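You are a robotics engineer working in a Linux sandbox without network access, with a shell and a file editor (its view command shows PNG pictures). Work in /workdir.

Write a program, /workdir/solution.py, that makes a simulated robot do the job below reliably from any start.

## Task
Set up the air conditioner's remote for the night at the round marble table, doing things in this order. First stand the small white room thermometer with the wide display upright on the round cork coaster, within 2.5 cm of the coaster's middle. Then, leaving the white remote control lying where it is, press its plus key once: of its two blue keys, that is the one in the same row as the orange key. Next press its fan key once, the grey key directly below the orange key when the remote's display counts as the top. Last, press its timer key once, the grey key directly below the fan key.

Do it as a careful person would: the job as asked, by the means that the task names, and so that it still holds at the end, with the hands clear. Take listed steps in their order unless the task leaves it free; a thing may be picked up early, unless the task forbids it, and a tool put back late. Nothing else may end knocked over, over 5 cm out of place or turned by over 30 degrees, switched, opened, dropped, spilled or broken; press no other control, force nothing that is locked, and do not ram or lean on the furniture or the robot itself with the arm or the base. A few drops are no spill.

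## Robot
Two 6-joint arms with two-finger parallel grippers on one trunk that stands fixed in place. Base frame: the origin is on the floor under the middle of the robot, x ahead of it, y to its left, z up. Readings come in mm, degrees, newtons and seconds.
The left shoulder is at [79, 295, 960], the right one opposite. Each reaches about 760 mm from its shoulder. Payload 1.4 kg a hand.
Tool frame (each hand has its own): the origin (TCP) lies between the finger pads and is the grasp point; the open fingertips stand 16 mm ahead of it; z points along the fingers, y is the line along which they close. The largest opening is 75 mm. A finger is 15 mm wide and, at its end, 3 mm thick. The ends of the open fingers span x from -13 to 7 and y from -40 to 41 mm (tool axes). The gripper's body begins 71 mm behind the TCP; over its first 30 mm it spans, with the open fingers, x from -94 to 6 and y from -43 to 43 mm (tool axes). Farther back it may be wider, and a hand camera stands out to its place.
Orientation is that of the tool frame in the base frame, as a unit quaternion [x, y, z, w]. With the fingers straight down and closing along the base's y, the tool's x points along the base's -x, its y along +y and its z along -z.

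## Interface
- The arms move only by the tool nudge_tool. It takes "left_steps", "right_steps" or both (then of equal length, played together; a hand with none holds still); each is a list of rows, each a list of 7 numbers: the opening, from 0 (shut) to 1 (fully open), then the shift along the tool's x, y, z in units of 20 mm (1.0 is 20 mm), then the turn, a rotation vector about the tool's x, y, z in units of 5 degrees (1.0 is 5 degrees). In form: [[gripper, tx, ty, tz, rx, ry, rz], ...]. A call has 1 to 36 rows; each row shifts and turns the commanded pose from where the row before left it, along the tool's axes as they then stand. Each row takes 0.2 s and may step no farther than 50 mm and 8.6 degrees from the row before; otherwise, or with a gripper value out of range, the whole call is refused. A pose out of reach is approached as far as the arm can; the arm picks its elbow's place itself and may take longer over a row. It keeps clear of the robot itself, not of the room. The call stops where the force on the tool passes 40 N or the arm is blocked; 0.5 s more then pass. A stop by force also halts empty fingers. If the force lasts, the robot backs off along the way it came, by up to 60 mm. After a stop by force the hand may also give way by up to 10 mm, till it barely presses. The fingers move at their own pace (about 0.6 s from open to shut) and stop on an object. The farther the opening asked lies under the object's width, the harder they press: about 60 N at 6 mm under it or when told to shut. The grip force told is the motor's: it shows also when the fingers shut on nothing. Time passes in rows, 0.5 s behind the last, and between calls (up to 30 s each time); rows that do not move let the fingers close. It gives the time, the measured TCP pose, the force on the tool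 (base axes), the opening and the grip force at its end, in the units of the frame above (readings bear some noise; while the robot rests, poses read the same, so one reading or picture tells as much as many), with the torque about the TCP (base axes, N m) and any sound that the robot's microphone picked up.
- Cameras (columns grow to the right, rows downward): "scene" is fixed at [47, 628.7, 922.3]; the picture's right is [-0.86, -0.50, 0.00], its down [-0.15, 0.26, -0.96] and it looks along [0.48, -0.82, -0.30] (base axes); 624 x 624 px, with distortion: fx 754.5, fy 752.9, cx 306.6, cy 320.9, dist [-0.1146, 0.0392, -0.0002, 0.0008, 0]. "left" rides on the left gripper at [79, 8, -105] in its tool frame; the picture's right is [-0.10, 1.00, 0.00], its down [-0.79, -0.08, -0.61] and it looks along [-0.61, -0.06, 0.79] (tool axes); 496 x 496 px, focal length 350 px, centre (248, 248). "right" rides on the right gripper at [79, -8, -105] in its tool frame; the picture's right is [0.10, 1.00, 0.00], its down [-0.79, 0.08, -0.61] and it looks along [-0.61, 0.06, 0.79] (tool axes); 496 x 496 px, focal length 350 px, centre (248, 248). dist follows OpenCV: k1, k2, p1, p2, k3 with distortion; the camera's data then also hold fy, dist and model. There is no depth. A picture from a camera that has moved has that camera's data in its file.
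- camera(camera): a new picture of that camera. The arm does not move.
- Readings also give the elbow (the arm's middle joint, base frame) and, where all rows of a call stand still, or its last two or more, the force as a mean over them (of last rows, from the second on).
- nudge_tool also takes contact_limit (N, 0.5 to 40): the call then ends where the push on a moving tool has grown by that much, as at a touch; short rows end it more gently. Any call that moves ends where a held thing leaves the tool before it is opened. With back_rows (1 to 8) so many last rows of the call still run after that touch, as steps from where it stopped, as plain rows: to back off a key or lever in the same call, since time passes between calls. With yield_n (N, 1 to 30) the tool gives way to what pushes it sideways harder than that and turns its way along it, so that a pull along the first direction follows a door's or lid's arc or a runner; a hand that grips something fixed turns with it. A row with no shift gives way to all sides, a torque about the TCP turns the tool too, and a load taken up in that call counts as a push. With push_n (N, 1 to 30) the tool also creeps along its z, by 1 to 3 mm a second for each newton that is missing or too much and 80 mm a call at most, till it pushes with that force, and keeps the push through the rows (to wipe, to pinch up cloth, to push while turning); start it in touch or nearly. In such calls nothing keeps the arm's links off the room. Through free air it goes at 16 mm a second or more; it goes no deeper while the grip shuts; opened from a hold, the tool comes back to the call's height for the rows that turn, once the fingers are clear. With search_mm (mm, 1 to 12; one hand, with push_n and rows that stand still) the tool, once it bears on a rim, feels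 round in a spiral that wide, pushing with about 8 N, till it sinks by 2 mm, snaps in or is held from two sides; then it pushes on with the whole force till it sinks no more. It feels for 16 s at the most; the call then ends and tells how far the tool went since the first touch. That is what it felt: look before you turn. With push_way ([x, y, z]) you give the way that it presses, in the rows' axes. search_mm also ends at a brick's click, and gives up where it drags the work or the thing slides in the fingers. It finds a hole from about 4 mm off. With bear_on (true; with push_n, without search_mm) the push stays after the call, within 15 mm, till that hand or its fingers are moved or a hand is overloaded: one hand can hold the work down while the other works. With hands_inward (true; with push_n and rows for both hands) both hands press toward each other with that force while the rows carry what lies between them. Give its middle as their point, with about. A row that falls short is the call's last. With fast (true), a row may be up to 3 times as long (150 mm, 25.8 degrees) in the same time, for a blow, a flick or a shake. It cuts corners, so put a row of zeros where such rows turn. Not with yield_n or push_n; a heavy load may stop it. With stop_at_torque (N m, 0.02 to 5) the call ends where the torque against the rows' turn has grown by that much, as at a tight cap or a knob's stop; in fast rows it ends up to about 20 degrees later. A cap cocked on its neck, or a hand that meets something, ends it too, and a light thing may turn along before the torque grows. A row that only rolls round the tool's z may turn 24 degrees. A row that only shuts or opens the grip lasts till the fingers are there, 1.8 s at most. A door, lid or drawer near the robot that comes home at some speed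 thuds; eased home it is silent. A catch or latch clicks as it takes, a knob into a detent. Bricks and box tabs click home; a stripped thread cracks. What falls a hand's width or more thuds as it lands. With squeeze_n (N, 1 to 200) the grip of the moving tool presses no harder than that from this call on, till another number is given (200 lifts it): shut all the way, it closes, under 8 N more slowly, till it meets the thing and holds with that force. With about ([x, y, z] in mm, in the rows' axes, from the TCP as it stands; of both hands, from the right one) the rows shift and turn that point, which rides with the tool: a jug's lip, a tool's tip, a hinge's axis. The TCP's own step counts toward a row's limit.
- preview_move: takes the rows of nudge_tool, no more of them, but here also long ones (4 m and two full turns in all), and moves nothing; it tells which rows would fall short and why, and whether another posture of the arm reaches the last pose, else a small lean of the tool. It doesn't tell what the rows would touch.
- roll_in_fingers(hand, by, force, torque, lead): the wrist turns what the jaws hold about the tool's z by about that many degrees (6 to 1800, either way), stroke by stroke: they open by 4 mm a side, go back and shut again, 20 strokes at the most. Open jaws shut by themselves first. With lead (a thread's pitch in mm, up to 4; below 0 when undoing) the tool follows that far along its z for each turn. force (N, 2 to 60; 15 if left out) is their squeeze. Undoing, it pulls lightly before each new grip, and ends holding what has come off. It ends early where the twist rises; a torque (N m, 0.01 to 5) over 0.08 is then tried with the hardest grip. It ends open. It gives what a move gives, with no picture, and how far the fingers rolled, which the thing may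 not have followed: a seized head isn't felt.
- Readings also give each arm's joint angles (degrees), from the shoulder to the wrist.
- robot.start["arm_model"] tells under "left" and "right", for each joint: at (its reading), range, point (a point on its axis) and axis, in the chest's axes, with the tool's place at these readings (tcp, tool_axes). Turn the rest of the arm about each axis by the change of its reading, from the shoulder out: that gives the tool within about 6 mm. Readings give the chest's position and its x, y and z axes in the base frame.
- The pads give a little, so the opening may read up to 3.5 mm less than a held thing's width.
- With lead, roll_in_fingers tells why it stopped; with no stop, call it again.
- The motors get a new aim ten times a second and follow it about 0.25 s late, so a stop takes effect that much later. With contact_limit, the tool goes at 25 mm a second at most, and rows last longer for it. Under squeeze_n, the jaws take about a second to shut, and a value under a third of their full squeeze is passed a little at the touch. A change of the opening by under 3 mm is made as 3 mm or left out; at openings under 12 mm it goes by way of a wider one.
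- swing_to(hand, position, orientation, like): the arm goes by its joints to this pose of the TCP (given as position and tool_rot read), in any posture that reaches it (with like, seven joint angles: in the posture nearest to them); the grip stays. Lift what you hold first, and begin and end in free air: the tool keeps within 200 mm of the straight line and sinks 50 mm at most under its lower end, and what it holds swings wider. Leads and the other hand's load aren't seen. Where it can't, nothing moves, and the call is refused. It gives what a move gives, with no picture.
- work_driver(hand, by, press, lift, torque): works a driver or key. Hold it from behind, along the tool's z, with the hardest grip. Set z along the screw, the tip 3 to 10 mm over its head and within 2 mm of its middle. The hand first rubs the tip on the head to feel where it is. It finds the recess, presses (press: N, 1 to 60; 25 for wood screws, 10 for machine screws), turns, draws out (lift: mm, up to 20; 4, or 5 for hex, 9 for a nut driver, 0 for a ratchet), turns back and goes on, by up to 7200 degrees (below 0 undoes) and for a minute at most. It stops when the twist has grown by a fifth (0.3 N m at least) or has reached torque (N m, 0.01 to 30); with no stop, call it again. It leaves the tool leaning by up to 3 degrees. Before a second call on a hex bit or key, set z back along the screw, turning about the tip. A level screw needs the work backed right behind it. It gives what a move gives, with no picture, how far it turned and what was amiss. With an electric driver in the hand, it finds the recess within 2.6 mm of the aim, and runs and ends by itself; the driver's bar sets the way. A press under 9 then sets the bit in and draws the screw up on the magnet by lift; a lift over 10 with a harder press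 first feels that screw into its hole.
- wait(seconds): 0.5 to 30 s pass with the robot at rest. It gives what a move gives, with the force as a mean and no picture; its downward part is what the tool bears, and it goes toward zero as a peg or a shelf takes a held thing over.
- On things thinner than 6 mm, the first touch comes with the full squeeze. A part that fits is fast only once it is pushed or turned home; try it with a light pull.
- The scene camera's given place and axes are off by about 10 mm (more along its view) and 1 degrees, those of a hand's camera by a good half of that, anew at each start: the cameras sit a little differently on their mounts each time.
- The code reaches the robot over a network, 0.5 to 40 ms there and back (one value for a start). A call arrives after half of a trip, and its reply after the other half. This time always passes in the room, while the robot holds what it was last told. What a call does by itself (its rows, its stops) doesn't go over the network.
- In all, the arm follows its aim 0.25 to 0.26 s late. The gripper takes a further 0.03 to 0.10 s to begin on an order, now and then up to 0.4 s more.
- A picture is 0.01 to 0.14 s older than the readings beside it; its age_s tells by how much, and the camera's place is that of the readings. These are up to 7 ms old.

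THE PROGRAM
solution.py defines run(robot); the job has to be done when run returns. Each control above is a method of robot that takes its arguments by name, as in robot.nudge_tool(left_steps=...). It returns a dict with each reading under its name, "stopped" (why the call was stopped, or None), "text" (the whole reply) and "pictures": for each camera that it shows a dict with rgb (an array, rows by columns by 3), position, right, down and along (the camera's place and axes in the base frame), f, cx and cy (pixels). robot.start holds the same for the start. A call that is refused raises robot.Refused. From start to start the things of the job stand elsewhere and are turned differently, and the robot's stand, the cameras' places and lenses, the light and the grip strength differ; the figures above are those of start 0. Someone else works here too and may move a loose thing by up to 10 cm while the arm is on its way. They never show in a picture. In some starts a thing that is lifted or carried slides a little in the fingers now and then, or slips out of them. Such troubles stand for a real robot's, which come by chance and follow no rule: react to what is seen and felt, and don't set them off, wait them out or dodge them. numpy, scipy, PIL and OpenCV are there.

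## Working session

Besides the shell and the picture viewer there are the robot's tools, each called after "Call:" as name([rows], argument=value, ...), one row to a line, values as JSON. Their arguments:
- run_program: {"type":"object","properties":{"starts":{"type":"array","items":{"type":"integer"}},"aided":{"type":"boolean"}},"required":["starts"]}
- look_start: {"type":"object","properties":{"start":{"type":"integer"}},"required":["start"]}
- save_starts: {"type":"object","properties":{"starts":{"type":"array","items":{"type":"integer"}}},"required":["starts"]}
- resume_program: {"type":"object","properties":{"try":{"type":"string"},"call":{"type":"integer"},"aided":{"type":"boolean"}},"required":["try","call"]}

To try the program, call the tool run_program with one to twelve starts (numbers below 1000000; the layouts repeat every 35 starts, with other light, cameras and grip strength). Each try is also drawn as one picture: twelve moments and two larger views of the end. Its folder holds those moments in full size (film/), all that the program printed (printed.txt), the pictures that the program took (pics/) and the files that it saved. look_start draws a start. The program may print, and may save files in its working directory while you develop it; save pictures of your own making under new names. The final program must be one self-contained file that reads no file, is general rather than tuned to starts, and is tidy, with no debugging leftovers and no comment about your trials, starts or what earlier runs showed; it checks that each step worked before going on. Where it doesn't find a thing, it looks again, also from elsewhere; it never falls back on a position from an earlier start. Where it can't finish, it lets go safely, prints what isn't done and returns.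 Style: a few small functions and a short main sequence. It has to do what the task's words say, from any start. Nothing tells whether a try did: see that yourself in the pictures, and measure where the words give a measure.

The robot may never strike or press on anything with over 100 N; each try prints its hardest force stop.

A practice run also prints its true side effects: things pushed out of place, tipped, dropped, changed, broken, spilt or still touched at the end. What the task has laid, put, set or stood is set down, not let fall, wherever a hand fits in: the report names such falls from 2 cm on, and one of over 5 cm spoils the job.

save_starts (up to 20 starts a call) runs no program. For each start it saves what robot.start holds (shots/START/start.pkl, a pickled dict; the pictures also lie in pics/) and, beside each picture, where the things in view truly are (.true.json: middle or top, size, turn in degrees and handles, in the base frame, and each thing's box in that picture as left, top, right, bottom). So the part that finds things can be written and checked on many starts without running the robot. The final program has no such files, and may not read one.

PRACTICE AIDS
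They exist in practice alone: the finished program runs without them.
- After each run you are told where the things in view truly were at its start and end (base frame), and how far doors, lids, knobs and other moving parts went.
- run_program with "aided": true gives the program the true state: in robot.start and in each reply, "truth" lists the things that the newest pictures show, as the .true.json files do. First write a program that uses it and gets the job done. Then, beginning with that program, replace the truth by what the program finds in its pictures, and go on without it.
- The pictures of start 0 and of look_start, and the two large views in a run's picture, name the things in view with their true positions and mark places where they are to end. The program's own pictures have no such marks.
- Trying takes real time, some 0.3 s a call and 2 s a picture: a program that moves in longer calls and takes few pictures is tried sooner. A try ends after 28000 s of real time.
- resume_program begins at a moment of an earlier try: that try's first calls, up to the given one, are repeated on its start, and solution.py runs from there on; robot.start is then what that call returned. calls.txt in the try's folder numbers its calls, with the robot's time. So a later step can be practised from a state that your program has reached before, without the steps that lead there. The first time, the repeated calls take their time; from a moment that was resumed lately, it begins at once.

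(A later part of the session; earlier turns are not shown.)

```bash
cd /workdir; cat > lg.sh <<'E'
# lg.sh RUN : one line per look
grep -E "look[0-9]+|held|thermometer|coaster|remote|LEAN|>>>|SIGHT|HEARD" runs/$1/log.txt | sed -E 's/ fing .*//; s/^ *mv .*HEARD/HEARD/; s/ +/ /g; s/thermometer/th/; s/watch_load/wl/' | cut -c1-100 | awk '/look/{printf "\n%s",$0; next}{printf " |%s",$0}' | cut -c1-260; echo
E
sh lg.sh 020_start8 | head -24; sh lg.sh 020_start9 | sed -n 4,18p
```

```text
 look0 left run tcp [355.3 173.4 847.4] err [0. 0.] dz 0.0
 look1 right run tcp [ 435.7 -218.4 827.6] err [0. 0.] dz 0.0
 look2 left survey tcp [396.4 144.9 841.4] err [0. 0.] dz 0.0 | remote NONE ['0.98/0.44', '0.31/0.45', '0.28/0.36']
 look3 left survey tcp [339.9 124.5 842.2] err [ 0.3 -2.5] dz -0.5 | remote 1.00/0.81 at [446. -57.8 549.5] yaw 4.4 up [ 0.2 -0.3] | th 0.93/0.48 at [379.1 83.9 552.3] yaw -0.1 up [ 2.4 -1. ] | coaster 1.00/0.39 at [613.7 71.6 549.2] yaw 0.4 up [ 0.2 -0.6] |LE
 look4 left grasp tcp [372.7 179.5 697.9] err [-0.3 -2.9] dz -6.2 | th 0.81/0.76 at [384.3 78.3 544.6] yaw 0.6 up [-0.3 1. ]
 look5 left grasp tcp [381.1 138.7 667. ] err [ 0.7 -2.6] dz 1.0 | th NONE ['0.26/0.42', '0.23/0.49', '0.23/0.40'] |>>> Starting over: the th is no longer where it was.
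 look6 left survey tcp [372.3 104.1 846.5] err [ 0.7 -2.6] dz 1.0 | remote 1.00/0.74 at [446.5 -57.7 549.6] yaw 4.4 up [ 0.1 -0.3] | th NONE ['0.60/0.45', '0.59/0.45', '0.59/0.45'] | coaster 1.00/0.55 at [614.5 71.5 546.9] yaw -1.5 up [ 2.1 -1.1]
 look7 left survey tcp [342.4 125.1 840.2] err [-0.1 -2.5] dz -2.8 | remote 1.00/0.72 at [446.1 -57.3 549.7] yaw 4.4 up [ 0.2 -0.2] | th NONE ['0.93/0.41', '0.93/0.41', '0.36/0.44'] | coaster 1.00/0.44 at [614. 72. 548.8] yaw 0.1 up [ 0.4 -0.9]
 look8 left survey tcp [439.4 61.1 839.9] err [-0.4 -2.8] dz -6.1 | remote 1.00/0.93 at [447.4 -58.5 549.8] yaw 4.1 up [-0.2 -0.5] | th 0.68/0.66 at [432.6 37.6 550.4] yaw 4.7 up [0.4 0.6] | coaster 1.00/0.91 at [617.4 69.2 542.8] yaw 0.0 up [ 1.9 -0.5] |LEAN 
 look9 left grasp tcp [423.3 133. 697.6] err [ 0. -2.4] dz -2.4 | th 0.73/0.76 at [434.4 34.3 546.5] yaw 4.9 up [0.1 0.7]
 look10 left grasp tcp [420.5 96.5 662.5] err [ 0.7 -2.5] dz 2.2 | th 0.72/0.76 at [433.2 33.4 549. ] yaw 4.5 up [-0. -0.]
 look11 left grasp tcp [424.6 57.3 635. ] err [ 0.7 -2.5] dz 3.2 | th 0.72/0.72 at [433. 33.2 549.1] yaw 4.5 up [ 0.1 -0. ]
 look12 left grasp tcp [427.9 36.9 616.3] err [ 0.6 -2.6] dz 4.1 | th 0.69/0.68 at [433.1 32.9 549.7] yaw 4.3 up [-0.1 -0.1]
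 look13 left wl tcp [427.3 36.7 639.1] err [ 0.6 -2.5] dz 4.3 | held 0.71/0.52 at [431.3 34.8 572.1] up [ 1.6 -1.2] moved [ 1.9 -0.1 0.6]
 look14 left wl tcp [463.7 52.9 640.8] err [ 0.6 -2.5] dz 4.3 | held 0.87/0.52 at [470.1 52.4 574. ] up [ 0.1 -0.3] moved [-0.1 -0.2 -0. ]
 look15 left wl tcp [507.5 75.8 649.5] err [ 0.6 -2.5] dz 4.3 | held 0.91/0.52 at [514.7 76.6 582.4] up [-0.8 0.6] moved [ 0.1 -0.1 -0.3]
 look16 left wl tcp [539.4 95.3 644.2] err [ 0.6 -2.5] dz 4.3 | held 0.96/0.53 at [545.5 98.5 576.8] up [ 0.7 -0.2] moved [ 0.1 0.1 -0.3] | coaster 1.00/0.42 at [621.4 68. 544.9] yaw 12.6 up [ 0.4 -0.6]
 look17 left wl tcp [590.5 75.2 642.7] err [ 0.6 -2.5] dz 9.5 | held 0.95/0.53 at [597.4 78.4 575.2] up [-0.3 0. ] moved [ 0.1 0.1 -0.2] | coaster 1.00/0.45 at [620.9 68.8 551. ] yaw -4.5 up [ 0.7 -0.8]
 look18 left wl tcp [611. 68.2 632.2] err [ 0.6 -2.5] dz 8.4 | held 0.96/0.52 at [617.6 71.4 564.8] up [0. 0.1] moved [0. 0. 0.2] | coaster 1.00/0.38 at [619.6 67.5 550.2] yaw 2.0 up [-0.8 -0.1]
 look19 left stand_th tcp [560.3 88.8 674.5] err [ 0.6 -2.5] dz 8.2 | th 0.89/0.74 at [624.1 68.2 557.2] yaw 68.3 up [-0.3 -0.4] | coaster 1.00/0.51 at [620.8 66.2 549.8] yaw 0.5 up [ 0.7 -0.7]
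 look20 right survey tcp [ 395.7 -144.9 844.2] err [0. 0.] dz 0.0 | remote 1.00/0.83 at [450. -64.4 549.5] yaw -0.2 up [0. 0.2]
 look21 right hover tcp [500.9 -66.9 635.5] err [0.7 0.4] dz -1.9 | remote 1.00/0.97 at [444.1 -48.2 552.5] yaw -0.3 up [ 0.6 -1.6] |SIGHT plus 43.3 [ 5.6 17.6 0. ] lean 25
 look22 right hover tcp [484.5 -56.5 620.2] err [0.7 0.4] dz -1.9 | remote 1.00/1.00 at [442.3 -49.4 551.4] yaw -0.2 up [ 0.7 -1.6] |SIGHT plus 29.0 [1.9 1.3 0. ] lean 24
 look2 left survey tcp [394.7 141.4 840.5] err [0. 0.] dz 0.0 | remote 1.00/0.98 at [387.5 -15.1 551.5] yaw 1.4 up [-0.2 -0.5] | th NONE ['0.50/0.52', '0.49/0.51', '0.49/0.51'] | coaster 1.00/1.00 at [479.5 130. 545. ] yaw 5.1 up [ 1.1 -0.4]
 look3 left survey tcp [340.8 127.6 839.4] err [3.1 2.7] dz 0.6 | remote 1.00/0.84 at [385.4 -21.4 550.3] yaw 1.5 up [-0.2 -0.3] | th 0.81/0.76 at [303.9 105.1 552.1] yaw -2.5 up [ 0.2 -0.5] | coaster 1.00/0.64 at [476.7 124.7 545.6] yaw 0.4 up [ 1.6 -0.8] |LE
 look4 left grasp tcp [301.4 183.9 720.5] err [3.2 1.9] dz 0.2 | th 0.78/0.72 at [311.8 110.5 553.3] yaw -2.7 up [-2.3 -1.5]
 look5 left grasp tcp [299.6 153.6 673.9] err [1.8 4.2] dz -4.8 | th 0.84/0.72 at [304. 100.3 551.1] yaw -2.9 up [0.2 0.3]
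 look6 left grasp tcp [301.4 120.3 638.6] err [2.1 4. ] dz -5.6 | th 0.78/0.72 at [304.2 97.6 550.8] yaw -2.8 up [0.1 0.6]
 look7 left grasp tcp [297.5 101.8 616.8] err [2.7 3.9] dz -6.2 | th 0.79/0.72 at [303.7 96.3 550. ] yaw -2.9 up [0.1 0.1]
 look8 left wl tcp [297.5 102.3 638.8] err [2.9 3.8] dz -6.1 | held 0.80/0.54 at [302.5 97.8 572.9] up [ 0.4 -0.4] moved [ 1.1 -0.2 0.7]
 look9 left wl tcp [330.6 117.5 643.6] err [2.9 3.8] dz -6.1 | held 0.77/0.54 at [337.5 115.2 577.7] up [0.3 0.2] moved [ 0.1 -0.2 -0.1]
 look10 left wl tcp [365.4 138.7 641.6] err [2.9 3.8] dz -6.1 | held 0.71/0.54 at [373.1 140.3 576. ] up [ 0. -0.4] moved [-0.1 0.1 0.2]
 look11 left wl tcp [398.3 149.9 641.7] err [2.9 3.8] dz -6.1 | held 0.80/0.54 at [405.6 153.1 576.2] up [-0.3 0. ] moved [-0.3 0. 0.1] | coaster 1.00/0.41 at [488.2 128. 545.3] yaw 2.6 up [ 0.5 -0.5]
 look12 left wl tcp [454.5 132.9 640.9] err [2.9 3.8] dz -1.4 | held 0.78/0.54 at [461.3 136.5 575.2] up [-0.3 0.1] moved [ 0.1 0. -0.2] | coaster 0.99/0.72 at [479.4 131.4 555.8] yaw 1.0 up [ 1. -2.3]
 look13 left wl tcp [470.5 128.6 629.9] err [2.9 3.8] dz -7.2 | held 0.77/0.54 at [476.6 132.2 564.4] up [0.2 0.2] moved [-0.1 0. 0.3] | coaster 0.99/0.54 at [480. 132.7 550.4] yaw -2.7 up [ 1.3 -2.5]
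 look14 left stand_th tcp [418.7 150.8 673.9] err [2.9 3.8] dz -7.6 | th 0.82/0.72 at [481.4 131. 556.8] yaw 67.8 up [-0.1 -1.5] | coaster 0.99/0.79 at [480.6 131.2 548.5] yaw -1.9 up [ 1. -2.1]
 look15 right survey tcp [ 396.1 -145.7 849.1] err [0. 0.] dz 0.0 | remote 1.00/0.86 at [393.7 -15.7 549.2] yaw 5.1 up [0. 0.3]
 look16 right hover tcp [447.9 -10.8 635.4] err [-0.8 -1.9] dz -1.2 | remote 1.00/0.97 at [398.1 -15.2 548.6] yaw 5.4 up [-0.4 0.8] |SIGHT plus 46.1 [7.2 0.8 0. ] lean 26
```

Call:
run_program(starts=[10,11,13,14,15,16], aided=true)

```text
start 10: the program ran to its end; ended at 106 s after 75 calls; force stops 0; side effects: none; picture: runs/021_start10/film.png
truly, at the start (base frame, mm): room thermometer middle [351.0, 105.0, 592.0], turned -90.0 degrees; coaster top [618.0, 140.0, 556.0], turned -177.0 degrees; white remote plus key middle [418.0, -29.0, 573.0], slid to -0.0 (shut 0.0, open 1.0); white remote fan key middle [396.0, 5.0, 573.0], slid to -0.0 (shut 0.0, open 1.0); white remote timer key middle [377.0, 4.0, 573.0], slid to -0.0 (shut 0.0, open 1.0); white remote light key middle [379.0, -31.0, 573.0], slid to -0.0 (shut 0.0, open 1.0); white remote minus key middle [398.0, -30.0, 573.0], slid to -0.0 (shut 0.0, open 1.0); white remote turbo key middle [378.0, -14.0, 573.0], slid to -0.0 (shut 0.0, open 1.0); white remote swing key middle [397.0, -13.0, 573.0], slid to -0.0 (shut 0.0, open 1.0); white remote mode key middle [417.0, -11.0, 573.0], slid to -0.0 (shut 0.0, open 1.0); coaster middle [618.0, 140.0, 553.0], turned -177.0 degrees; white remote power key middle [416.0, 6.0, 573.0], slid to -0.0 (shut 0.0, open 1.0); white remote control middle [397.0, -13.0, 561.0], turned -86.0 degrees; round marble table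 middle [445.0, 18.0, 275.0], turned -90.0 degrees; remote stand middle [624.0, -62.0, 600.0], turned -90.0 degrees
truly, at the end (base frame, mm): room thermometer middle [621.0, 138.0, 598.0], turned -16.0 degrees; coaster top [618.0, 140.0, 556.0], turned -177.0 degrees; white remote plus key middle [418.0, -29.0, 573.0], slid to -0.0 (shut 0.0, open 1.0); white remote minus key middle [398.0, -30.0, 573.0], slid to -0.0 (shut 0.0, open 1.0); white remote control middle [397.0, -13.0, 561.0], turned -86.0 degrees; coaster middle [618.0, 140.0, 553.0], turned -177.0 degrees; remote stand middle [624.0, -62.0, 600.0], turned -90.0 degrees
truly, parts that move: white remote plus key slides from 0 (shut) to 1 (open) mm: -0 at the start, -0 to -0 on the way, -0 at the end; white remote fan key slides from 0 (shut) to 1 (open) mm: -0 at the start, -0 to -0 on the way, -0 at the end; white remote timer key slides from 0 (shut) to 1 (open) mm: -0 at the start, -0 to -0 on the way, -0 at the end; white remote light key slides from 0 (shut) to 1 (open) mm: -0 at the start, -0 to -0 on the way, -0 at the end; white remote minus key slides from 0 (shut) to 1 (open) mm: -0 at the start, -0 to -0 on the way, -0 at the end; white remote turbo key slides from 0 (shut) to 1 (open) mm: -0 at the start, -0 to -0 on the way, -0 at the end; white remote swing key slides from 0 (shut) to 1 (open) mm: -0 at the start, -0 to -0 on the way, -0 at the end; white remote mode key slides from 0 (shut) to 1 (open) mm: -0 at the start, -0 to -0 on the way, -0 at the end
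heard 1 1 1 looks 28

start 11: the program ran to its end; ended at 116 s after 84 calls; force stops 0; side effects: none; picture: runs/021_start11/film.png
truly, at the start (base frame, mm): room thermometer middle [464.0, 133.0, 592.0], turned -90.0 degrees; coaster top [587.0, 92.0, 556.0], turned 146.0 degrees; white remote plus key middle [518.0, -79.0, 573.0], slid to -0.0 (shut 0.0, open 1.0); white remote fan key middle [496.0, -45.0, 573.0], slid to -0.0 (shut 0.0, open 1.0); white remote timer key middle [477.0, -46.0, 573.0], slid to -0.0 (shut 0.0, open 1.0); white remote light key middle [479.0, -82.0, 573.0], slid to -0.0 (shut 0.0, open 1.0); white remote turbo key middle [478.0, -64.0, 573.0], slid to -0.0 (shut 0.0, open 1.0); white remote battery lid middle [448.0, -66.0, 552.0], slid to 0.0 (shut 0.0, open 54.0); white remote minus key middle [498.0, -80.0, 573.0], slid to -0.0 (shut 0.0, open 1.0); white remote swing key middle [497.0, -63.0, 573.0], slid to -0.0 (shut 0.0, open 1.0); white remote control middle [497.0, -63.0, 561.0], turned -86.0 degrees; white remote mode key middle [517.0, -61.0, 573.0], slid to -0.0 (shut 0.0, open 1.0); white remote power key middle [516.0, -44.0, 573.0], slid to -0.0 (shut 0.0, open 1.0); coaster middle [587.0, 92.0, 553.0], turned 146.0 degrees; round marble table middle [544.0, -32.0, 275.0], turned -90.0 degrees; remote stand middle [724.0, -112.0, 600.0], turned -90.0 degrees
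truly, at the end (base frame, mm): room thermometer middle [591.0, 91.0, 598.0], turned -21.0 degrees; coaster top [587.0, 92.0, 556.0], turned 146.0 degrees; white remote plus key middle [518.0, -79.0, 573.0], slid to -0.0 (shut 0.0, open 1.0); white remote fan key middle [496.0, -45.0, 573.0], slid to -0.0 (shut 0.0, open 1.0); white remote timer key middle [477.0, -46.0, 573.0], slid to -0.0 (shut 0.0, open 1.0); white remote light key middle [479.0, -82.0, 573.0], slid to -0.0 (shut 0.0, open 1.0); white remote minus key middle [498.0, -80.0, 573.0], slid to -0.0 (shut 0.0, open 1.0); white remote turbo key middle [478.0, -64.0, 573.0], slid to -0.0 (shut 0.0, open 1.0); white remote swing key middle [497.0, -63.0, 573.0], slid to -0.0 (shut 0.0, open 1.0); white remote mode key middle [517.0, -61.0, 573.0], slid to -0.0 (shut 0.0, open 1.0); white remote control middle [497.0, -63.0, 561.0], turned -86.0 degrees; white remote power key middle [516.0, -44.0, 573.0], slid to -0.0 (shut 0.0, open 1.0); coaster middle [587.0, 92.0, 553.0], turned 146.0 degrees
truly, parts that move: white remote plus key slides from 0 (shut) to 1 (open) mm: -0 at the start, -0 to -0 on the way, -0 at the end; white remote fan key slides from 0 (shut) to 1 (open) mm: -0 at the start, -0 to -0 on the way, -0 at the end; white remote timer key slides from 0 (shut) to 1 (open) mm: -0 at the start, -0 to -0 on the way, -0 at the end; white remote light key slides from 0 (shut) to 1 (open) mm: -0 at the start, -0 to -0 on the way, -0 at the end; white remote turbo key slides from 0 (shut) to 1 (open) mm: -0 at the start, -0 to -0 on the way, -0 at the end; white remote battery lid slides from 0 (shut) to 54 (open) mm: 0 at the start, 0 to 0 on the way, 0 at the end; white remote minus key slides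 from 0 (shut) to 1 (open) mm: -0 at the start, -0 to -0 on the way, -0 at the end; white remote swing key slides from 0 (shut) to 1 (open) mm: -0 at the start, -0 to -0 on the way, -0 at the end
heard 1 1 1 looks 31

start 13: the program ran to its end; ended at 109 s after 80 calls; force stops 0; side effects: none; picture: runs/021_start13/film.png
truly, at the start (base frame, mm): room thermometer middle [430.0, 31.0, 592.0], turned -90.0 degrees; coaster top [642.0, 40.0, 556.0], turned -80.0 degrees; white remote plus key middle [518.0, -129.0, 573.0], slid to -0.0 (shut 0.0, open 1.0); white remote fan key middle [496.0, -95.0, 573.0], slid to -0.0 (shut 0.0, open 1.0); white remote timer key middle [477.0, -96.0, 573.0], slid to -0.0 (shut 0.0, open 1.0); white remote light key middle [479.0, -132.0, 573.0], slid to -0.0 (shut 0.0, open 1.0); white remote turbo key middle [478.0, -114.0, 573.0], slid to -0.0 (shut 0.0, open 1.0); white remote minus key middle [498.0, -130.0, 573.0], slid to -0.0 (shut 0.0, open 1.0); white remote swing key middle [497.0, -113.0, 573.0], slid to -0.0 (shut 0.0, open 1.0); white remote mode key middle [517.0, -111.0, 573.0], slid to -0.0 (shut 0.0, open 1.0); white remote control middle [497.0, -113.0, 561.0], turned -86.0 degrees; white remote power key middle [516.0, -94.0, 573.0], slid to -0.0 (shut 0.0, open 1.0); round marble table middle [544.0, -82.0, 275.0], turned -90.0 degrees; coaster middle [642.0, 40.0, 553.0], turned -80.0 degrees; remote stand middle [724.0, -162.0, 600.0], turned -90.0 degrees
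truly, at the end (base frame, mm): room thermometer middle [641.0, 37.0, 598.0], turned -22.0 degrees; coaster top [642.0, 40.0, 556.0], turned -80.0 degrees; white remote plus key middle [519.0, -129.0, 573.0], slid to -0.0 (shut 0.0, open 1.0); white remote fan key middle [496.0, -95.0, 573.0], slid to -0.0 (shut 0.0, open 1.0); white remote timer key middle [477.0, -96.0, 573.0], slid to -0.0 (shut 0.0, open 1.0); white remote light key middle [480.0, -131.0, 573.0], slid to -0.0 (shut 0.0, open 1.0); white remote minus key middle [499.0, -130.0, 573.0], slid to -0.0 (shut 0.0, open 1.0); white remote turbo key middle [478.0, -114.0, 573.0], slid to -0.0 (shut 0.0, open 1.0); white remote swing key middle [497.0, -112.0, 573.0], slid to -0.0 (shut 0.0, open 1.0); white remote mode key middle [517.0, -111.0, 573.0], slid to -0.0 (shut 0.0, open 1.0); white remote control middle [498.0, -112.0, 561.0], turned -86.0 degrees; white remote power key middle [516.0, -93.0, 573.0], slid to -0.0 (shut 0.0, open 1.0); round marble table middle [544.0, -82.0, 275.0], turned -90.0 degrees
truly, parts that move: white remote plus key slides from 0 (shut) to 1 (open) mm: -0 at the start, -0 to -0 on the way, -0 at the end; white remote fan key slides from 0 (shut) to 1 (open) mm: -0 at the start, -0 to -0 on the way, -0 at the end; white remote timer key slides from 0 (shut) to 1 (open) mm: -0 at the start, -0 to -0 on the way, -0 at the end; white remote light key slides from 0 (shut) to 1 (open) mm: -0 at the start, -0 to -0 on the way, -0 at the end; white remote turbo key slides from 0 (shut) to 1 (open) mm: -0 at the start, -0 to -0 on the way, -0 at the end; white remote minus key slides from 0 (shut) to 1 (open) mm: -0 at the start, -0 to -0 on the way, -0 at the end; white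 remote swing key slides from 0 (shut) to 1 (open) mm: -0 at the start, -0 to -0 on the way, -0 at the end; white remote mode key slides from 0 (shut) to 1 (open) mm: -0 at the start, -0 to -0 on the way, -0 at the end
heard 1 1 1 looks 29

start 14: the program ran to its end; ended at 103 s after 75 calls; force stops 0; side effects: none; picture: runs/021_start14/film.png
truly, at the start (base frame, mm): room thermometer middle [341.0, 39.0, 592.0], turned -90.0 degrees; coaster top [593.0, 74.0, 556.0], turned 82.0 degrees; white remote plus key middle [468.0, -79.0, 573.0], slid to -0.0 (shut 0.0, open 1.0); white remote fan key middle [446.0, -45.0, 573.0], slid to -0.0 (shut 0.0, open 1.0); white remote timer key middle [427.0, -46.0, 573.0], slid to -0.0 (shut 0.0, open 1.0); white remote light key middle [429.0, -82.0, 573.0], slid to -0.0 (shut 0.0, open 1.0); white remote minus key middle [448.0, -80.0, 573.0], slid to -0.0 (shut 0.0, open 1.0); white remote turbo key middle [428.0, -64.0, 573.0], slid to -0.0 (shut 0.0, open 1.0); white remote swing key middle [447.0, -63.0, 573.0], slid to -0.0 (shut 0.0, open 1.0); white remote mode key middle [467.0, -61.0, 573.0], slid to -0.0 (shut 0.0, open 1.0); white remote control middle [447.0, -63.0, 561.0], turned -86.0 degrees; white remote power key middle [466.0, -44.0, 573.0], slid to -0.0 (shut 0.0, open 1.0); remote stand middle [674.0, -112.0, 600.0], turned -90.0 degrees; coaster middle [593.0, 74.0, 553.0], turned 82.0 degrees; round marble table middle [494.0, -32.0, 275.0], turned -90.0 degrees
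truly, at the end (base frame, mm): room thermometer middle [597.0, 74.0, 598.0], turned -24.0 degrees; coaster top [593.0, 74.0, 556.0], turned 82.0 degrees; white remote plus key middle [468.0, -79.0, 573.0], slid to -0.0 (shut 0.0, open 1.0); white remote fan key middle [446.0, -45.0, 573.0], slid to -0.0 (shut 0.0, open 1.0); white remote timer key middle [427.0, -46.0, 573.0], slid to -0.0 (shut 0.0, open 1.0); white remote light key middle [429.0, -81.0, 573.0], slid to -0.0 (shut 0.0, open 1.0); white remote minus key middle [448.0, -80.0, 573.0], slid to -0.0 (shut 0.0, open 1.0); white remote turbo key middle [428.0, -64.0, 573.0], slid to -0.0 (shut 0.0, open 1.0); white remote swing key middle [447.0, -63.0, 573.0], slid to -0.0 (shut 0.0, open 1.0); white remote mode key middle [467.0, -61.0, 573.0], slid to -0.0 (shut 0.0, open 1.0); white remote control middle [448.0, -63.0, 561.0], turned -86.0 degrees; white remote power key middle [466.0, -44.0, 573.0], slid to -0.0 (shut 0.0, open 1.0); coaster middle [593.0, 74.0, 553.0], turned 82.0 degrees; remote stand middle [674.0, -112.0, 600.0], turned -90.0 degrees
truly, parts that move: white remote plus key slides from 0 (shut) to 1 (open) mm: -0 at the start, -0 to -0 on the way, -0 at the end; white remote fan key slides from 0 (shut) to 1 (open) mm: -0 at the start, -0 to -0 on the way, -0 at the end; white remote timer key slides from 0 (shut) to 1 (open) mm: -0 at the start, -0 to -0 on the way, -0 at the end; white remote light key slides from 0 (shut) to 1 (open) mm: -0 at the start, -0 to -0 on the way, -0 at the end; white remote minus key slides from 0 (shut) to 1 (open) mm: -0 at the start, -0 to -0 on the way, -0 at the end; white remote turbo key slides from 0 (shut) to 1 (open) mm: -0 at the start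, -0 to -0 on the way, -0 at the end; white remote swing key slides from 0 (shut) to 1 (open) mm: -0 at the start, -0 to -0 on the way, -0 at the end; white remote mode key slides from 0 (shut) to 1 (open) mm: -0 at the start, -0 to -0 on the way, -0 at the end
heard 1 1 1 looks 27

start 15: the program ran to its end; ended at 107 s after 78 calls; force stops 0; side effects: none; picture: runs/021_start15/film.png
truly, at the start (base frame, mm): room thermometer middle [339.0, 38.0, 592.0], turned -90.0 degrees; coaster top [546.0, 80.0, 556.0], turned 31.0 degrees; white remote plus key middle [418.0, -79.0, 573.0], slid to -0.0 (shut 0.0, open 1.0); white remote fan key middle [396.0, -45.0, 573.0], slid to -0.0 (shut 0.0, open 1.0); white remote timer key middle [377.0, -46.0, 573.0], slid to -0.0 (shut 0.0, open 1.0); white remote light key middle [379.0, -81.0, 573.0], slid to -0.0 (shut 0.0, open 1.0); white remote minus key middle [398.0, -80.0, 573.0], slid to -0.0 (shut 0.0, open 1.0); white remote turbo key middle [378.0, -64.0, 573.0], slid to -0.0 (shut 0.0, open 1.0); white remote swing key middle [397.0, -63.0, 573.0], slid to -0.0 (shut 0.0, open 1.0); white remote mode key middle [417.0, -61.0, 573.0], slid to -0.0 (shut 0.0, open 1.0); white remote power key middle [416.0, -44.0, 573.0], slid to -0.0 (shut 0.0, open 1.0); white remote control middle [397.0, -63.0, 561.0], turned -86.0 degrees; white remote battery lid middle [348.0, -66.0, 552.0], slid to 0.0 (shut 0.0, open 54.0); coaster middle [546.0, 80.0, 553.0], turned 31.0 degrees; round marble table middle [444.0, -32.0, 275.0], turned -90.0 degrees; remote stand middle [624.0, -112.0, 600.0], turned -90.0 degrees
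truly, at the end (base frame, mm): room thermometer middle [550.0, 77.0, 598.0], turned -27.0 degrees; coaster top [546.0, 80.0, 556.0], turned 31.0 degrees; white remote plus key middle [418.0, -79.0, 573.0], slid to -0.0 (shut 0.0, open 1.0); white remote fan key middle [396.0, -45.0, 573.0], slid to -0.0 (shut 0.0, open 1.0); white remote timer key middle [377.0, -46.0, 573.0], slid to -0.0 (shut 0.0, open 1.0); white remote light key middle [379.0, -82.0, 573.0], slid to -0.0 (shut 0.0, open 1.0); white remote minus key middle [398.0, -80.0, 573.0], slid to -0.0 (shut 0.0, open 1.0); white remote turbo key middle [378.0, -64.0, 573.0], slid to -0.0 (shut 0.0, open 1.0); white remote swing key middle [397.0, -63.0, 573.0], slid to -0.0 (shut 0.0, open 1.0); white remote mode key middle [417.0, -61.0, 573.0], slid to -0.0 (shut 0.0, open 1.0); white remote control middle [397.0, -63.0, 561.0], turned -86.0 degrees; white remote power key middle [416.0, -44.0, 573.0], slid to -0.0 (shut 0.0, open 1.0); coaster middle [546.0, 80.0, 553.0], turned 31.0 degrees; remote stand middle [624.0, -112.0, 600.0], turned -90.0 degrees
truly, parts that move: white remote plus key slides from 0 (shut) to 1 (open) mm: -0 at the start, -0 to -0 on the way, -0 at the end; white remote fan key slides from 0 (shut) to 1 (open) mm: -0 at the start, -0 to -0 on the way, -0 at the end; white remote timer key slides from 0 (shut) to 1 (open) mm: -0 at the start, -0 to -0 on the way, -0 at the end; white remote light key slides from 0 (shut) to 1 (open) mm: -0 at the start, -0 to -0 on the way, -0 at the end; white remote minus key slides from 0 (shut) to 1 (open) mm: -0 at the start, -0 to -0 on the way, -0 at the end; white remote turbo key slides from 0 (shut) to 1 (open) mm: -0 at the start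, -0 to -0 on the way, -0 at the end; white remote swing key slides from 0 (shut) to 1 (open) mm: -0 at the start, -0 to -0 on the way, -0 at the end; white remote mode key slides from 0 (shut) to 1 (open) mm: -0 at the start, -0 to -0 on the way, -0 at the end
heard 1 1 1 looks 28

start 16: the program ran to its end; ended at 111 s after 82 calls; force stops 0; side effects: none; picture: runs/021_start16/film.png
truly, at the start (base frame, mm): room thermometer middle [423.0, 131.0, 592.0], turned -90.0 degrees; coaster top [654.0, 63.0, 556.0], turned 151.0 degrees; white remote plus key middle [518.0, -79.0, 573.0], slid to -0.0 (shut 0.0, open 1.0); white remote fan key middle [496.0, -45.0, 573.0], slid to -0.0 (shut 0.0, open 1.0); white remote timer key middle [477.0, -46.0, 573.0], slid to -0.0 (shut 0.0, open 1.0); white remote light key middle [479.0, -82.0, 573.0], slid to -0.0 (shut 0.0, open 1.0); white remote turbo key middle [478.0, -64.0, 573.0], slid to -0.0 (shut 0.0, open 1.0); white remote minus key middle [498.0, -80.0, 573.0], slid to -0.0 (shut 0.0, open 1.0); white remote swing key middle [497.0, -63.0, 573.0], slid to -0.0 (shut 0.0, open 1.0); white remote battery lid middle [448.0, -66.0, 552.0], slid to 0.0 (shut 0.0, open 54.0); white remote mode key middle [517.0, -61.0, 573.0], slid to -0.0 (shut 0.0, open 1.0); white remote control middle [497.0, -63.0, 561.0], turned -86.0 degrees; white remote power key middle [516.0, -44.0, 573.0], slid to -0.0 (shut 0.0, open 1.0); coaster middle [654.0, 63.0, 553.0], turned 151.0 degrees; round marble table middle [544.0, -32.0, 275.0], turned -90.0 degrees; remote stand middle [724.0, -112.0, 600.0], turned -90.0 degrees
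truly, at the end (base frame, mm): room thermometer middle [655.0, 64.0, 598.0], turned -19.0 degrees; coaster top [654.0, 63.0, 556.0], turned 151.0 degrees; white remote plus key middle [518.0, -79.0, 573.0], slid to -0.0 (shut 0.0, open 1.0); white remote fan key middle [496.0, -45.0, 573.0], slid to -0.0 (shut 0.0, open 1.0); white remote timer key middle [477.0, -46.0, 573.0], slid to -0.0 (shut 0.0, open 1.0); white remote light key middle [479.0, -82.0, 573.0], slid to -0.0 (shut 0.0, open 1.0); white remote minus key middle [498.0, -80.0, 573.0], slid to -0.0 (shut 0.0, open 1.0); white remote turbo key middle [478.0, -64.0, 573.0], slid to -0.0 (shut 0.0, open 1.0); white remote swing key middle [497.0, -63.0, 573.0], slid to -0.0 (shut 0.0, open 1.0); white remote mode key middle [517.0, -61.0, 573.0], slid to -0.0 (shut 0.0, open 1.0); white remote control middle [497.0, -63.0, 561.0], turned -86.0 degrees; white remote power key middle [516.0, -44.0, 573.0], slid to -0.0 (shut 0.0, open 1.0)
truly, parts that move: white remote plus key slides from 0 (shut) to 1 (open) mm: -0 at the start, -0 to -0 on the way, -0 at the end; white remote fan key slides from 0 (shut) to 1 (open) mm: -0 at the start, -0 to -0 on the way, -0 at the end; white remote timer key slides from 0 (shut) to 1 (open) mm: -0 at the start, -0 to -0 on the way, -0 at the end; white remote light key slides from 0 (shut) to 1 (open) mm: -0 at the start, -0 to -0 on the way, -0 at the end; white remote turbo key slides from 0 (shut) to 1 (open) mm: -0 at the start, -0 to -0 on the way, -0 at the end; white remote minus key slides from 0 (shut) to 1 (open) mm: -0 at the start, -0 to -0 on the way, -0 at the end; white remote swing key slides from 0 (shut) to 1 (open) mm: -0 at the start, -0 to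 -0 on the way, -0 at the end; white remote battery lid slides from 0 (shut) to 54 (open) mm: 0 at the start, 0 to 0 on the way, 0 at the end
heard 1 1 1 looks 29
```

```bash
cd /workdir; for r in runs/02[01]_*; do echo -n "$r: "; grep -E "held" $r/log.txt | sed -E 's/.*held ([0-9.]+)\/.*up \[(.*)\] moved \[(.*)\]/\1 \3/' | awk '{d=sqrt($2*$2+$3*$3+$4*$4); printf "%.1f(%.2f) ", d, $1}'; grep -c "survey" $r/log.txt; done
```

```text
runs/020_start0: 1.1(0.80) 0.1(0.79) 0.8(0.81) 5.6(0.83) 0.7(0.89) 0.2(0.89) 5
runs/020_start4: 2.1(0.75) 0.3(0.89) 0.4(0.96) 3.5(0.86) 0.1(0.87) 0.3(0.88) 5
runs/020_start5: 1.1(0.78) 0.1(0.76) 0.3(0.75) 0.6(0.79) 0.7(0.86) 0.4(0.81) 0.2(0.80) 2
runs/020_start7: 3.7(0.78) 0.2(0.77) 1.1(0.80) 1.0(0.77) 0.4(0.83) 0.4(0.83) 2
runs/020_start8: 2.0(0.71) 0.2(0.87) 0.3(0.91) 0.3(0.96) 0.2(0.95) 0.2(0.96) 6
runs/020_start9: 1.3(0.80) 0.2(0.77) 0.2(0.71) 0.3(0.80) 0.2(0.78) 0.3(0.77) 3
runs/021_start10: 1.8(0.85) 0.2(0.72) 0.4(0.90) 0.5(0.86) 0.3(0.91) 0.4(0.81) 0.5(0.93) 2
runs/021_start11: 2.3(0.76) 0.3(0.75) 0.2(0.78) 1.1(0.78) 0.3(0.81) 0.5(0.81) 0.2(0.82) 5
runs/021_start13: 2.5(0.94) 0.3(0.84) 0.2(0.99) 0.3(0.94) 0.2(0.95) 0.0(0.95) 4
runs/021_start14: 1.0(0.84) 0.4(0.78) 0.1(0.94) 0.7(0.94) 0.5(0.95) 0.3(0.95) 2
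runs/021_start15: 2.6(0.84) 0.1(0.74) 0.3(0.92) 0.2(0.93) 0.7(0.91) 0.1(0.82) 0.1(0.88) 2
runs/021_start16: 2.5(0.82) 0.3(0.88) 0.4(0.92) 0.1(0.90) 0.1(0.92) 0.1(0.89) 0.4(0.89) 3
```

Call:
run_program(starts=[18,19,20,21,22], aided=true)

```text
start 18: the program ran to its end; ended at 115 s after 80 calls; force stops 0; side effects: none; picture: runs/022_start18/film.png
truly, at the start (base frame, mm): room thermometer middle [386.0, 157.0, 592.0], turned -90.0 degrees; coaster top [660.0, 57.0, 556.0], turned -99.0 degrees; white remote plus key middle [468.0, -79.0, 573.0], slid to -0.0 (shut 0.0, open 1.0); white remote fan key middle [446.0, -45.0, 573.0], slid to -0.0 (shut 0.0, open 1.0); white remote timer key middle [427.0, -46.0, 573.0], slid to -0.0 (shut 0.0, open 1.0); white remote light key middle [429.0, -81.0, 573.0], slid to -0.0 (shut 0.0, open 1.0); white remote minus key middle [448.0, -80.0, 573.0], slid to -0.0 (shut 0.0, open 1.0); white remote turbo key middle [428.0, -64.0, 573.0], slid to -0.0 (shut 0.0, open 1.0); white remote swing key middle [447.0, -63.0, 573.0], slid to -0.0 (shut 0.0, open 1.0); white remote mode key middle [467.0, -61.0, 573.0], slid to -0.0 (shut 0.0, open 1.0); white remote control middle [447.0, -63.0, 561.0], turned -86.0 degrees; white remote power key middle [466.0, -44.0, 573.0], slid to -0.0 (shut 0.0, open 1.0); remote stand middle [675.0, -112.0, 600.0], turned -90.0 degrees; round marble table middle [495.0, -32.0, 275.0], turned -90.0 degrees; coaster middle [660.0, 57.0, 553.0], turned -99.0 degrees
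truly, at the end (base frame, mm): room thermometer middle [664.0, 55.0, 598.0], turned -22.0 degrees; coaster top [660.0, 57.0, 556.0], turned -99.0 degrees; white remote plus key middle [468.0, -79.0, 573.0], slid to -0.0 (shut 0.0, open 1.0); white remote fan key middle [446.0, -45.0, 573.0], slid to -0.0 (shut 0.0, open 1.0); white remote timer key middle [427.0, -46.0, 573.0], slid to -0.0 (shut 0.0, open 1.0); white remote light key middle [429.0, -81.0, 573.0], slid to -0.0 (shut 0.0, open 1.0); white remote minus key middle [448.0, -80.0, 573.0], slid to -0.0 (shut 0.0, open 1.0); white remote turbo key middle [428.0, -64.0, 573.0], slid to -0.0 (shut 0.0, open 1.0); white remote swing key middle [447.0, -63.0, 573.0], slid to -0.0 (shut 0.0, open 1.0); white remote mode key middle [467.0, -61.0, 573.0], slid to -0.0 (shut 0.0, open 1.0); white remote control middle [447.0, -63.0, 561.0], turned -86.0 degrees; white remote power key middle [466.0, -44.0, 573.0], slid to -0.0 (shut 0.0, open 1.0); remote stand middle [675.0, -112.0, 600.0], turned -90.0 degrees
truly, parts that move: white remote plus key slides from 0 (shut) to 1 (open) mm: -0 at the start, -0 to -0 on the way, -0 at the end; white remote fan key slides from 0 (shut) to 1 (open) mm: -0 at the start, -0 to -0 on the way, -0 at the end; white remote timer key slides from 0 (shut) to 1 (open) mm: -0 at the start, -0 to -0 on the way, -0 at the end; white remote light key slides from 0 (shut) to 1 (open) mm: -0 at the start, -0 to -0 on the way, -0 at the end; white remote minus key slides from 0 (shut) to 1 (open) mm: -0 at the start, -0 to -0 on the way, -0 at the end; white remote turbo key slides from 0 (shut) to 1 (open) mm: -0 at the start, -0 to -0 on the way, -0 at the end; white remote swing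 key slides from 0 (shut) to 1 (open) mm: -0 at the start, -0 to -0 on the way, -0 at the end; white remote mode key slides from 0 (shut) to 1 (open) mm: -0 at the start, -0 to -0 on the way, -0 at the end
heard 1 1 1 looks 30

start 19: the program ran to its end; ended at 108 s after 75 calls; force stops 0; side effects: none; picture: runs/022_start19/film.png
truly, at the start (base frame, mm): room thermometer middle [487.0, 66.0, 592.0], turned -90.0 degrees; coaster top [610.0, 40.0, 556.0], turned -91.0 degrees; white remote plus key middle [468.0, -129.0, 573.0], slid to -0.0 (shut 0.0, open 1.0); white remote fan key middle [446.0, -95.0, 573.0], slid to -0.0 (shut 0.0, open 1.0); white remote timer key middle [427.0, -96.0, 573.0], slid to -0.0 (shut 0.0, open 1.0); white remote light key middle [429.0, -132.0, 573.0], slid to -0.0 (shut 0.0, open 1.0); white remote minus key middle [448.0, -130.0, 573.0], slid to -0.0 (shut 0.0, open 1.0); white remote turbo key middle [428.0, -114.0, 573.0], slid to -0.0 (shut 0.0, open 1.0); white remote swing key middle [447.0, -113.0, 573.0], slid to -0.0 (shut 0.0, open 1.0); white remote mode key middle [467.0, -111.0, 573.0], slid to -0.0 (shut 0.0, open 1.0); white remote power key middle [466.0, -94.0, 573.0], slid to -0.0 (shut 0.0, open 1.0); white remote control middle [447.0, -113.0, 561.0], turned -86.0 degrees; coaster middle [610.0, 40.0, 553.0], turned -91.0 degrees; remote stand middle [674.0, -162.0, 600.0], turned -90.0 degrees; round marble table middle [494.0, -82.0, 275.0], turned -90.0 degrees
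truly, at the end (base frame, mm): room thermometer middle [613.0, 38.0, 598.0], turned -26.0 degrees; coaster top [610.0, 40.0, 556.0], turned -91.0 degrees; white remote plus key middle [468.0, -129.0, 573.0], slid to -0.0 (shut 0.0, open 1.0); white remote fan key middle [446.0, -95.0, 573.0], slid to -0.0 (shut 0.0, open 1.0); white remote timer key middle [427.0, -96.0, 573.0], slid to -0.0 (shut 0.0, open 1.0); white remote light key middle [429.0, -131.0, 573.0], slid to -0.0 (shut 0.0, open 1.0); white remote minus key middle [448.0, -130.0, 573.0], slid to -0.0 (shut 0.0, open 1.0); white remote turbo key middle [428.0, -114.0, 573.0], slid to -0.0 (shut 0.0, open 1.0); white remote swing key middle [447.0, -113.0, 573.0], slid to -0.0 (shut 0.0, open 1.0); white remote mode key middle [467.0, -111.0, 573.0], slid to -0.0 (shut 0.0, open 1.0); white remote control middle [448.0, -113.0, 561.0], turned -86.0 degrees; white remote power key middle [466.0, -94.0, 573.0], slid to -0.0 (shut 0.0, open 1.0); remote stand middle [674.0, -162.0, 600.0], turned -90.0 degrees; round marble table middle [494.0, -82.0, 275.0], turned -90.0 degrees
truly, parts that move: white remote plus key slides from 0 (shut) to 1 (open) mm: -0 at the start, -0 to -0 on the way, -0 at the end; white remote fan key slides from 0 (shut) to 1 (open) mm: -0 at the start, -0 to -0 on the way, -0 at the end; white remote timer key slides from 0 (shut) to 1 (open) mm: -0 at the start, -0 to -0 on the way, -0 at the end; white remote light key slides from 0 (shut) to 1 (open) mm: -0 at the start, -0 to -0 on the way, -0 at the end; white remote minus key slides from 0 (shut) to 1 (open) mm: -0 at the start, -0 to -0 on the way, -0 at the end; white remote turbo key slides from 0 (shut) to 1 (open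) mm: -0 at the start, -0 to -0 on the way, -0 at the end; white remote swing key slides from 0 (shut) to 1 (open) mm: -0 at the start, -0 to -0 on the way, -0 at the end; white remote mode key slides from 0 (shut) to 1 (open) mm: -0 at the start, -0 to -0 on the way, -0 at the end
heard 1 1 1 looks 27

start 20: the program ran to its end; ended at 117 s after 86 calls; force stops 0; side effects: none; picture: runs/022_start20/film.png
truly, at the start (base frame, mm): room thermometer middle [459.0, 62.0, 592.0], turned -90.0 degrees; coaster top [598.0, 87.0, 556.0], turned 141.0 degrees; white remote plus key middle [468.0, -79.0, 573.0], slid to -0.0 (shut 0.0, open 1.0); white remote fan key middle [446.0, -45.0, 573.0], slid to -0.0 (shut 0.0, open 1.0); white remote timer key middle [427.0, -46.0, 573.0], slid to -0.0 (shut 0.0, open 1.0); white remote light key middle [429.0, -81.0, 573.0], slid to -0.0 (shut 0.0, open 1.0); white remote minus key middle [448.0, -80.0, 573.0], slid to -0.0 (shut 0.0, open 1.0); white remote turbo key middle [428.0, -64.0, 573.0], slid to -0.0 (shut 0.0, open 1.0); white remote swing key middle [447.0, -63.0, 573.0], slid to -0.0 (shut 0.0, open 1.0); white remote mode key middle [467.0, -61.0, 573.0], slid to -0.0 (shut 0.0, open 1.0); white remote control middle [447.0, -63.0, 561.0], turned -86.0 degrees; white remote power key middle [466.0, -44.0, 573.0], slid to -0.0 (shut 0.0, open 1.0); round marble table middle [495.0, -32.0, 275.0], turned -90.0 degrees; remote stand middle [675.0, -112.0, 600.0], turned -90.0 degrees; coaster middle [598.0, 87.0, 553.0], turned 141.0 degrees
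truly, at the end (base frame, mm): room thermometer middle [606.0, 84.0, 598.0], turned -24.0 degrees; coaster top [598.0, 87.0, 556.0], turned 141.0 degrees; white remote plus key middle [468.0, -79.0, 573.0], slid to -0.0 (shut 0.0, open 1.0); white remote fan key middle [446.0, -45.0, 573.0], slid to -0.0 (shut 0.0, open 1.0); white remote timer key middle [427.0, -46.0, 573.0], slid to -0.0 (shut 0.0, open 1.0); white remote light key middle [429.0, -81.0, 573.0], slid to -0.0 (shut 0.0, open 1.0); white remote minus key middle [448.0, -80.0, 573.0], slid to -0.0 (shut 0.0, open 1.0); white remote turbo key middle [428.0, -64.0, 573.0], slid to -0.0 (shut 0.0, open 1.0); white remote swing key middle [447.0, -63.0, 573.0], slid to -0.0 (shut 0.0, open 1.0); white remote mode key middle [467.0, -61.0, 573.0], slid to -0.0 (shut 0.0, open 1.0); white remote control middle [448.0, -63.0, 561.0], turned -86.0 degrees; white remote power key middle [466.0, -44.0, 573.0], slid to -0.0 (shut 0.0, open 1.0); coaster middle [598.0, 87.0, 553.0], turned 141.0 degrees; remote stand middle [675.0, -112.0, 600.0], turned -90.0 degrees
truly, parts that move: white remote plus key slides from 0 (shut) to 1 (open) mm: -0 at the start, -0 to -0 on the way, -0 at the end; white remote fan key slides from 0 (shut) to 1 (open) mm: -0 at the start, -0 to -0 on the way, -0 at the end; white remote timer key slides from 0 (shut) to 1 (open) mm: -0 at the start, -0 to -0 on the way, -0 at the end; white remote light key slides from 0 (shut) to 1 (open) mm: -0 at the start, -0 to -0 on the way, -0 at the end; white remote minus key slides from 0 (shut) to 1 (open) mm: -0 at the start, -0 to -0 on the way, -0 at the end; white remote turbo key slides from 0 (shut) to 1 (open) mm: -0 at the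 start, -0 to -0 on the way, -0 at the end; white remote swing key slides from 0 (shut) to 1 (open) mm: -0 at the start, -0 to -0 on the way, -0 at the end; white remote mode key slides from 0 (shut) to 1 (open) mm: -0 at the start, -0 to -0 on the way, -0 at the end
heard 1 1 1 looks 29

start 21: the program ran to its end; ended at 136 s after 93 calls; force stops 0; side effects: none; picture: runs/022_start21/film.png
truly, at the start (base frame, mm): room thermometer middle [398.0, 179.0, 592.0], turned -90.0 degrees; coaster top [572.0, 120.0, 556.0], turned -3.0 degrees; white remote plus key middle [468.0, -29.0, 573.0], slid to -0.0 (shut 0.0, open 1.0); white remote fan key middle [446.0, 5.0, 573.0], slid to -0.0 (shut 0.0, open 1.0); white remote timer key middle [427.0, 4.0, 573.0], slid to -0.0 (shut 0.0, open 1.0); white remote light key middle [429.0, -31.0, 573.0], slid to -0.0 (shut 0.0, open 1.0); white remote minus key middle [448.0, -30.0, 573.0], slid to -0.0 (shut 0.0, open 1.0); white remote turbo key middle [428.0, -14.0, 573.0], slid to -0.0 (shut 0.0, open 1.0); white remote swing key middle [447.0, -13.0, 573.0], slid to -0.0 (shut 0.0, open 1.0); white remote mode key middle [467.0, -11.0, 573.0], slid to -0.0 (shut 0.0, open 1.0); white remote power key middle [466.0, 6.0, 573.0], slid to -0.0 (shut 0.0, open 1.0); white remote control middle [447.0, -13.0, 561.0], turned -86.0 degrees; coaster middle [572.0, 120.0, 553.0], turned -3.0 degrees; round marble table middle [495.0, 18.0, 275.0], turned -90.0 degrees; remote stand middle [675.0, -62.0, 600.0], turned -90.0 degrees
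truly, at the end (base frame, mm): room thermometer middle [573.0, 119.0, 598.0], turned -19.0 degrees; coaster top [572.0, 120.0, 556.0], turned -3.0 degrees; white remote plus key middle [468.0, -29.0, 573.0], slid to -0.0 (shut 0.0, open 1.0); white remote fan key middle [446.0, 5.0, 573.0], slid to -0.0 (shut 0.0, open 1.0); white remote timer key middle [427.0, 4.0, 573.0], slid to -0.0 (shut 0.0, open 1.0); white remote light key middle [429.0, -31.0, 573.0], slid to -0.0 (shut 0.0, open 1.0); coaster middle [572.0, 120.0, 553.0], turned -3.0 degrees; white remote minus key middle [448.0, -30.0, 573.0], slid to -0.0 (shut 0.0, open 1.0); white remote turbo key middle [428.0, -14.0, 573.0], slid to -0.0 (shut 0.0, open 1.0); white remote swing key middle [447.0, -13.0, 573.0], slid to -0.0 (shut 0.0, open 1.0); white remote power key middle [466.0, 6.0, 573.0], slid to -0.0 (shut 0.0, open 1.0); white remote mode key middle [467.0, -11.0, 573.0], slid to -0.0 (shut 0.0, open 1.0); white remote control middle [447.0, -13.0, 561.0], turned -86.0 degrees
truly, parts that move: white remote plus key slides from 0 (shut) to 1 (open) mm: -0 at the start, -0 to -0 on the way, -0 at the end; white remote fan key slides from 0 (shut) to 1 (open) mm: -0 at the start, -0 to -0 on the way, -0 at the end; white remote timer key slides from 0 (shut) to 1 (open) mm: -0 at the start, -0 to -0 on the way, -0 at the end; white remote light key slides from 0 (shut) to 1 (open) mm: -0 at the start, -0 to -0 on the way, -0 at the end; white remote minus key slides from 0 (shut) to 1 (open) mm: -0 at the start, -0 to -0 on the way, -0 at the end; white remote turbo key slides from 0 (shut) to 1 (open) mm: -0 at the start, -0 to -0 on the way, -0 at the end; white remote swing key slides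 from 0 (shut) to 1 (open) mm: -0 at the start, -0 to -0 on the way, -0 at the end; white remote mode key slides from 0 (shut) to 1 (open) mm: -0 at the start, -0 to -0 on the way, -0 at the end
Starting over: the thermometer is no longer where it was.
Starting over: the remote is no longer where it was.
heard 1 1 1 looks 34

start 22: the program ran to its end; ended at 108 s after 76 calls; force stops 0; side effects: none; picture: runs/022_start22/film.png
truly, at the start (base frame, mm): room thermometer middle [404.0, 29.0, 592.0], turned -90.0 degrees; coaster top [614.0, 63.0, 556.0], turned 104.0 degrees; white remote plus key middle [418.0, -129.0, 573.0], slid to -0.0 (shut 0.0, open 1.0); white remote fan key middle [396.0, -95.0, 573.0], slid to -0.0 (shut 0.0, open 1.0); white remote timer key middle [377.0, -96.0, 573.0], slid to -0.0 (shut 0.0, open 1.0); white remote minus key middle [398.0, -130.0, 573.0], slid to -0.0 (shut 0.0, open 1.0); white remote light key middle [379.0, -131.0, 573.0], slid to -0.0 (shut 0.0, open 1.0); white remote mode key middle [417.0, -111.0, 573.0], slid to -0.0 (shut 0.0, open 1.0); white remote swing key middle [397.0, -113.0, 573.0], slid to -0.0 (shut 0.0, open 1.0); white remote turbo key middle [378.0, -114.0, 573.0], slid to -0.0 (shut 0.0, open 1.0); white remote control middle [397.0, -113.0, 561.0], turned -86.0 degrees; white remote power key middle [416.0, -94.0, 573.0], slid to -0.0 (shut 0.0, open 1.0); remote stand middle [624.0, -162.0, 600.0], turned -90.0 degrees; round marble table middle [444.0, -82.0, 275.0], turned -90.0 degrees; coaster middle [614.0, 63.0, 553.0], turned 104.0 degrees
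truly, at the end (base frame, mm): room thermometer middle [617.0, 63.0, 598.0], turned -22.0 degrees; coaster top [614.0, 63.0, 556.0], turned 104.0 degrees; white remote plus key middle [419.0, -129.0, 573.0], slid to -0.0 (shut 0.0, open 1.0); white remote fan key middle [396.0, -95.0, 573.0], slid to -0.0 (shut 0.0, open 1.0); white remote timer key middle [377.0, -96.0, 573.0], slid to -0.0 (shut 0.0, open 1.0); white remote light key middle [380.0, -131.0, 573.0], slid to -0.0 (shut 0.0, open 1.0); white remote minus key middle [399.0, -130.0, 573.0], slid to -0.0 (shut 0.0, open 1.0); white remote turbo key middle [379.0, -114.0, 573.0], slid to -0.0 (shut 0.0, open 1.0); white remote swing key middle [397.0, -113.0, 573.0], slid to -0.0 (shut 0.0, open 1.0); white remote mode key middle [417.0, -111.0, 573.0], slid to -0.0 (shut 0.0, open 1.0); white remote control middle [398.0, -112.0, 561.0], turned -86.0 degrees; white remote power key middle [416.0, -94.0, 573.0], slid to -0.0 (shut 0.0, open 1.0); remote stand middle [624.0, -162.0, 600.0], turned -90.0 degrees; round marble table middle [444.0, -82.0, 275.0], turned -90.0 degrees; coaster middle [614.0, 63.0, 553.0], turned 104.0 degrees
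truly, parts that move: white remote plus key slides from 0 (shut) to 1 (open) mm: -0 at the start, -0 to -0 on the way, -0 at the end; white remote fan key slides from 0 (shut) to 1 (open) mm: -0 at the start, -0 to -0 on the way, -0 at the end; white remote timer key slides from 0 (shut) to 1 (open) mm: -0 at the start, -0 to -0 on the way, -0 at the end; white remote minus key slides from 0 (shut) to 1 (open) mm: -0 at the start, -0 to -0 on the way, -0 at the end; white remote light key slides from 0 (shut) to 1 (open) mm: -0 at the start, -0 to -0 on the way, -0 at the end; white remote mode key slides from 0 (shut) to 1 (open) mm: -0 at the start, -0 to -0 on the way, -0 at the end; white remote swing key slides from 0 (shut) to 1 (open) mm: -0 at the start, -0 to -0 on the way, -0 at the end; white remote turbo key slides from 0 (shut) to 1 (open) mm: -0 at the start, -0 to -0 on the way, -0 at the end
heard 1 1 1 looks 28
```

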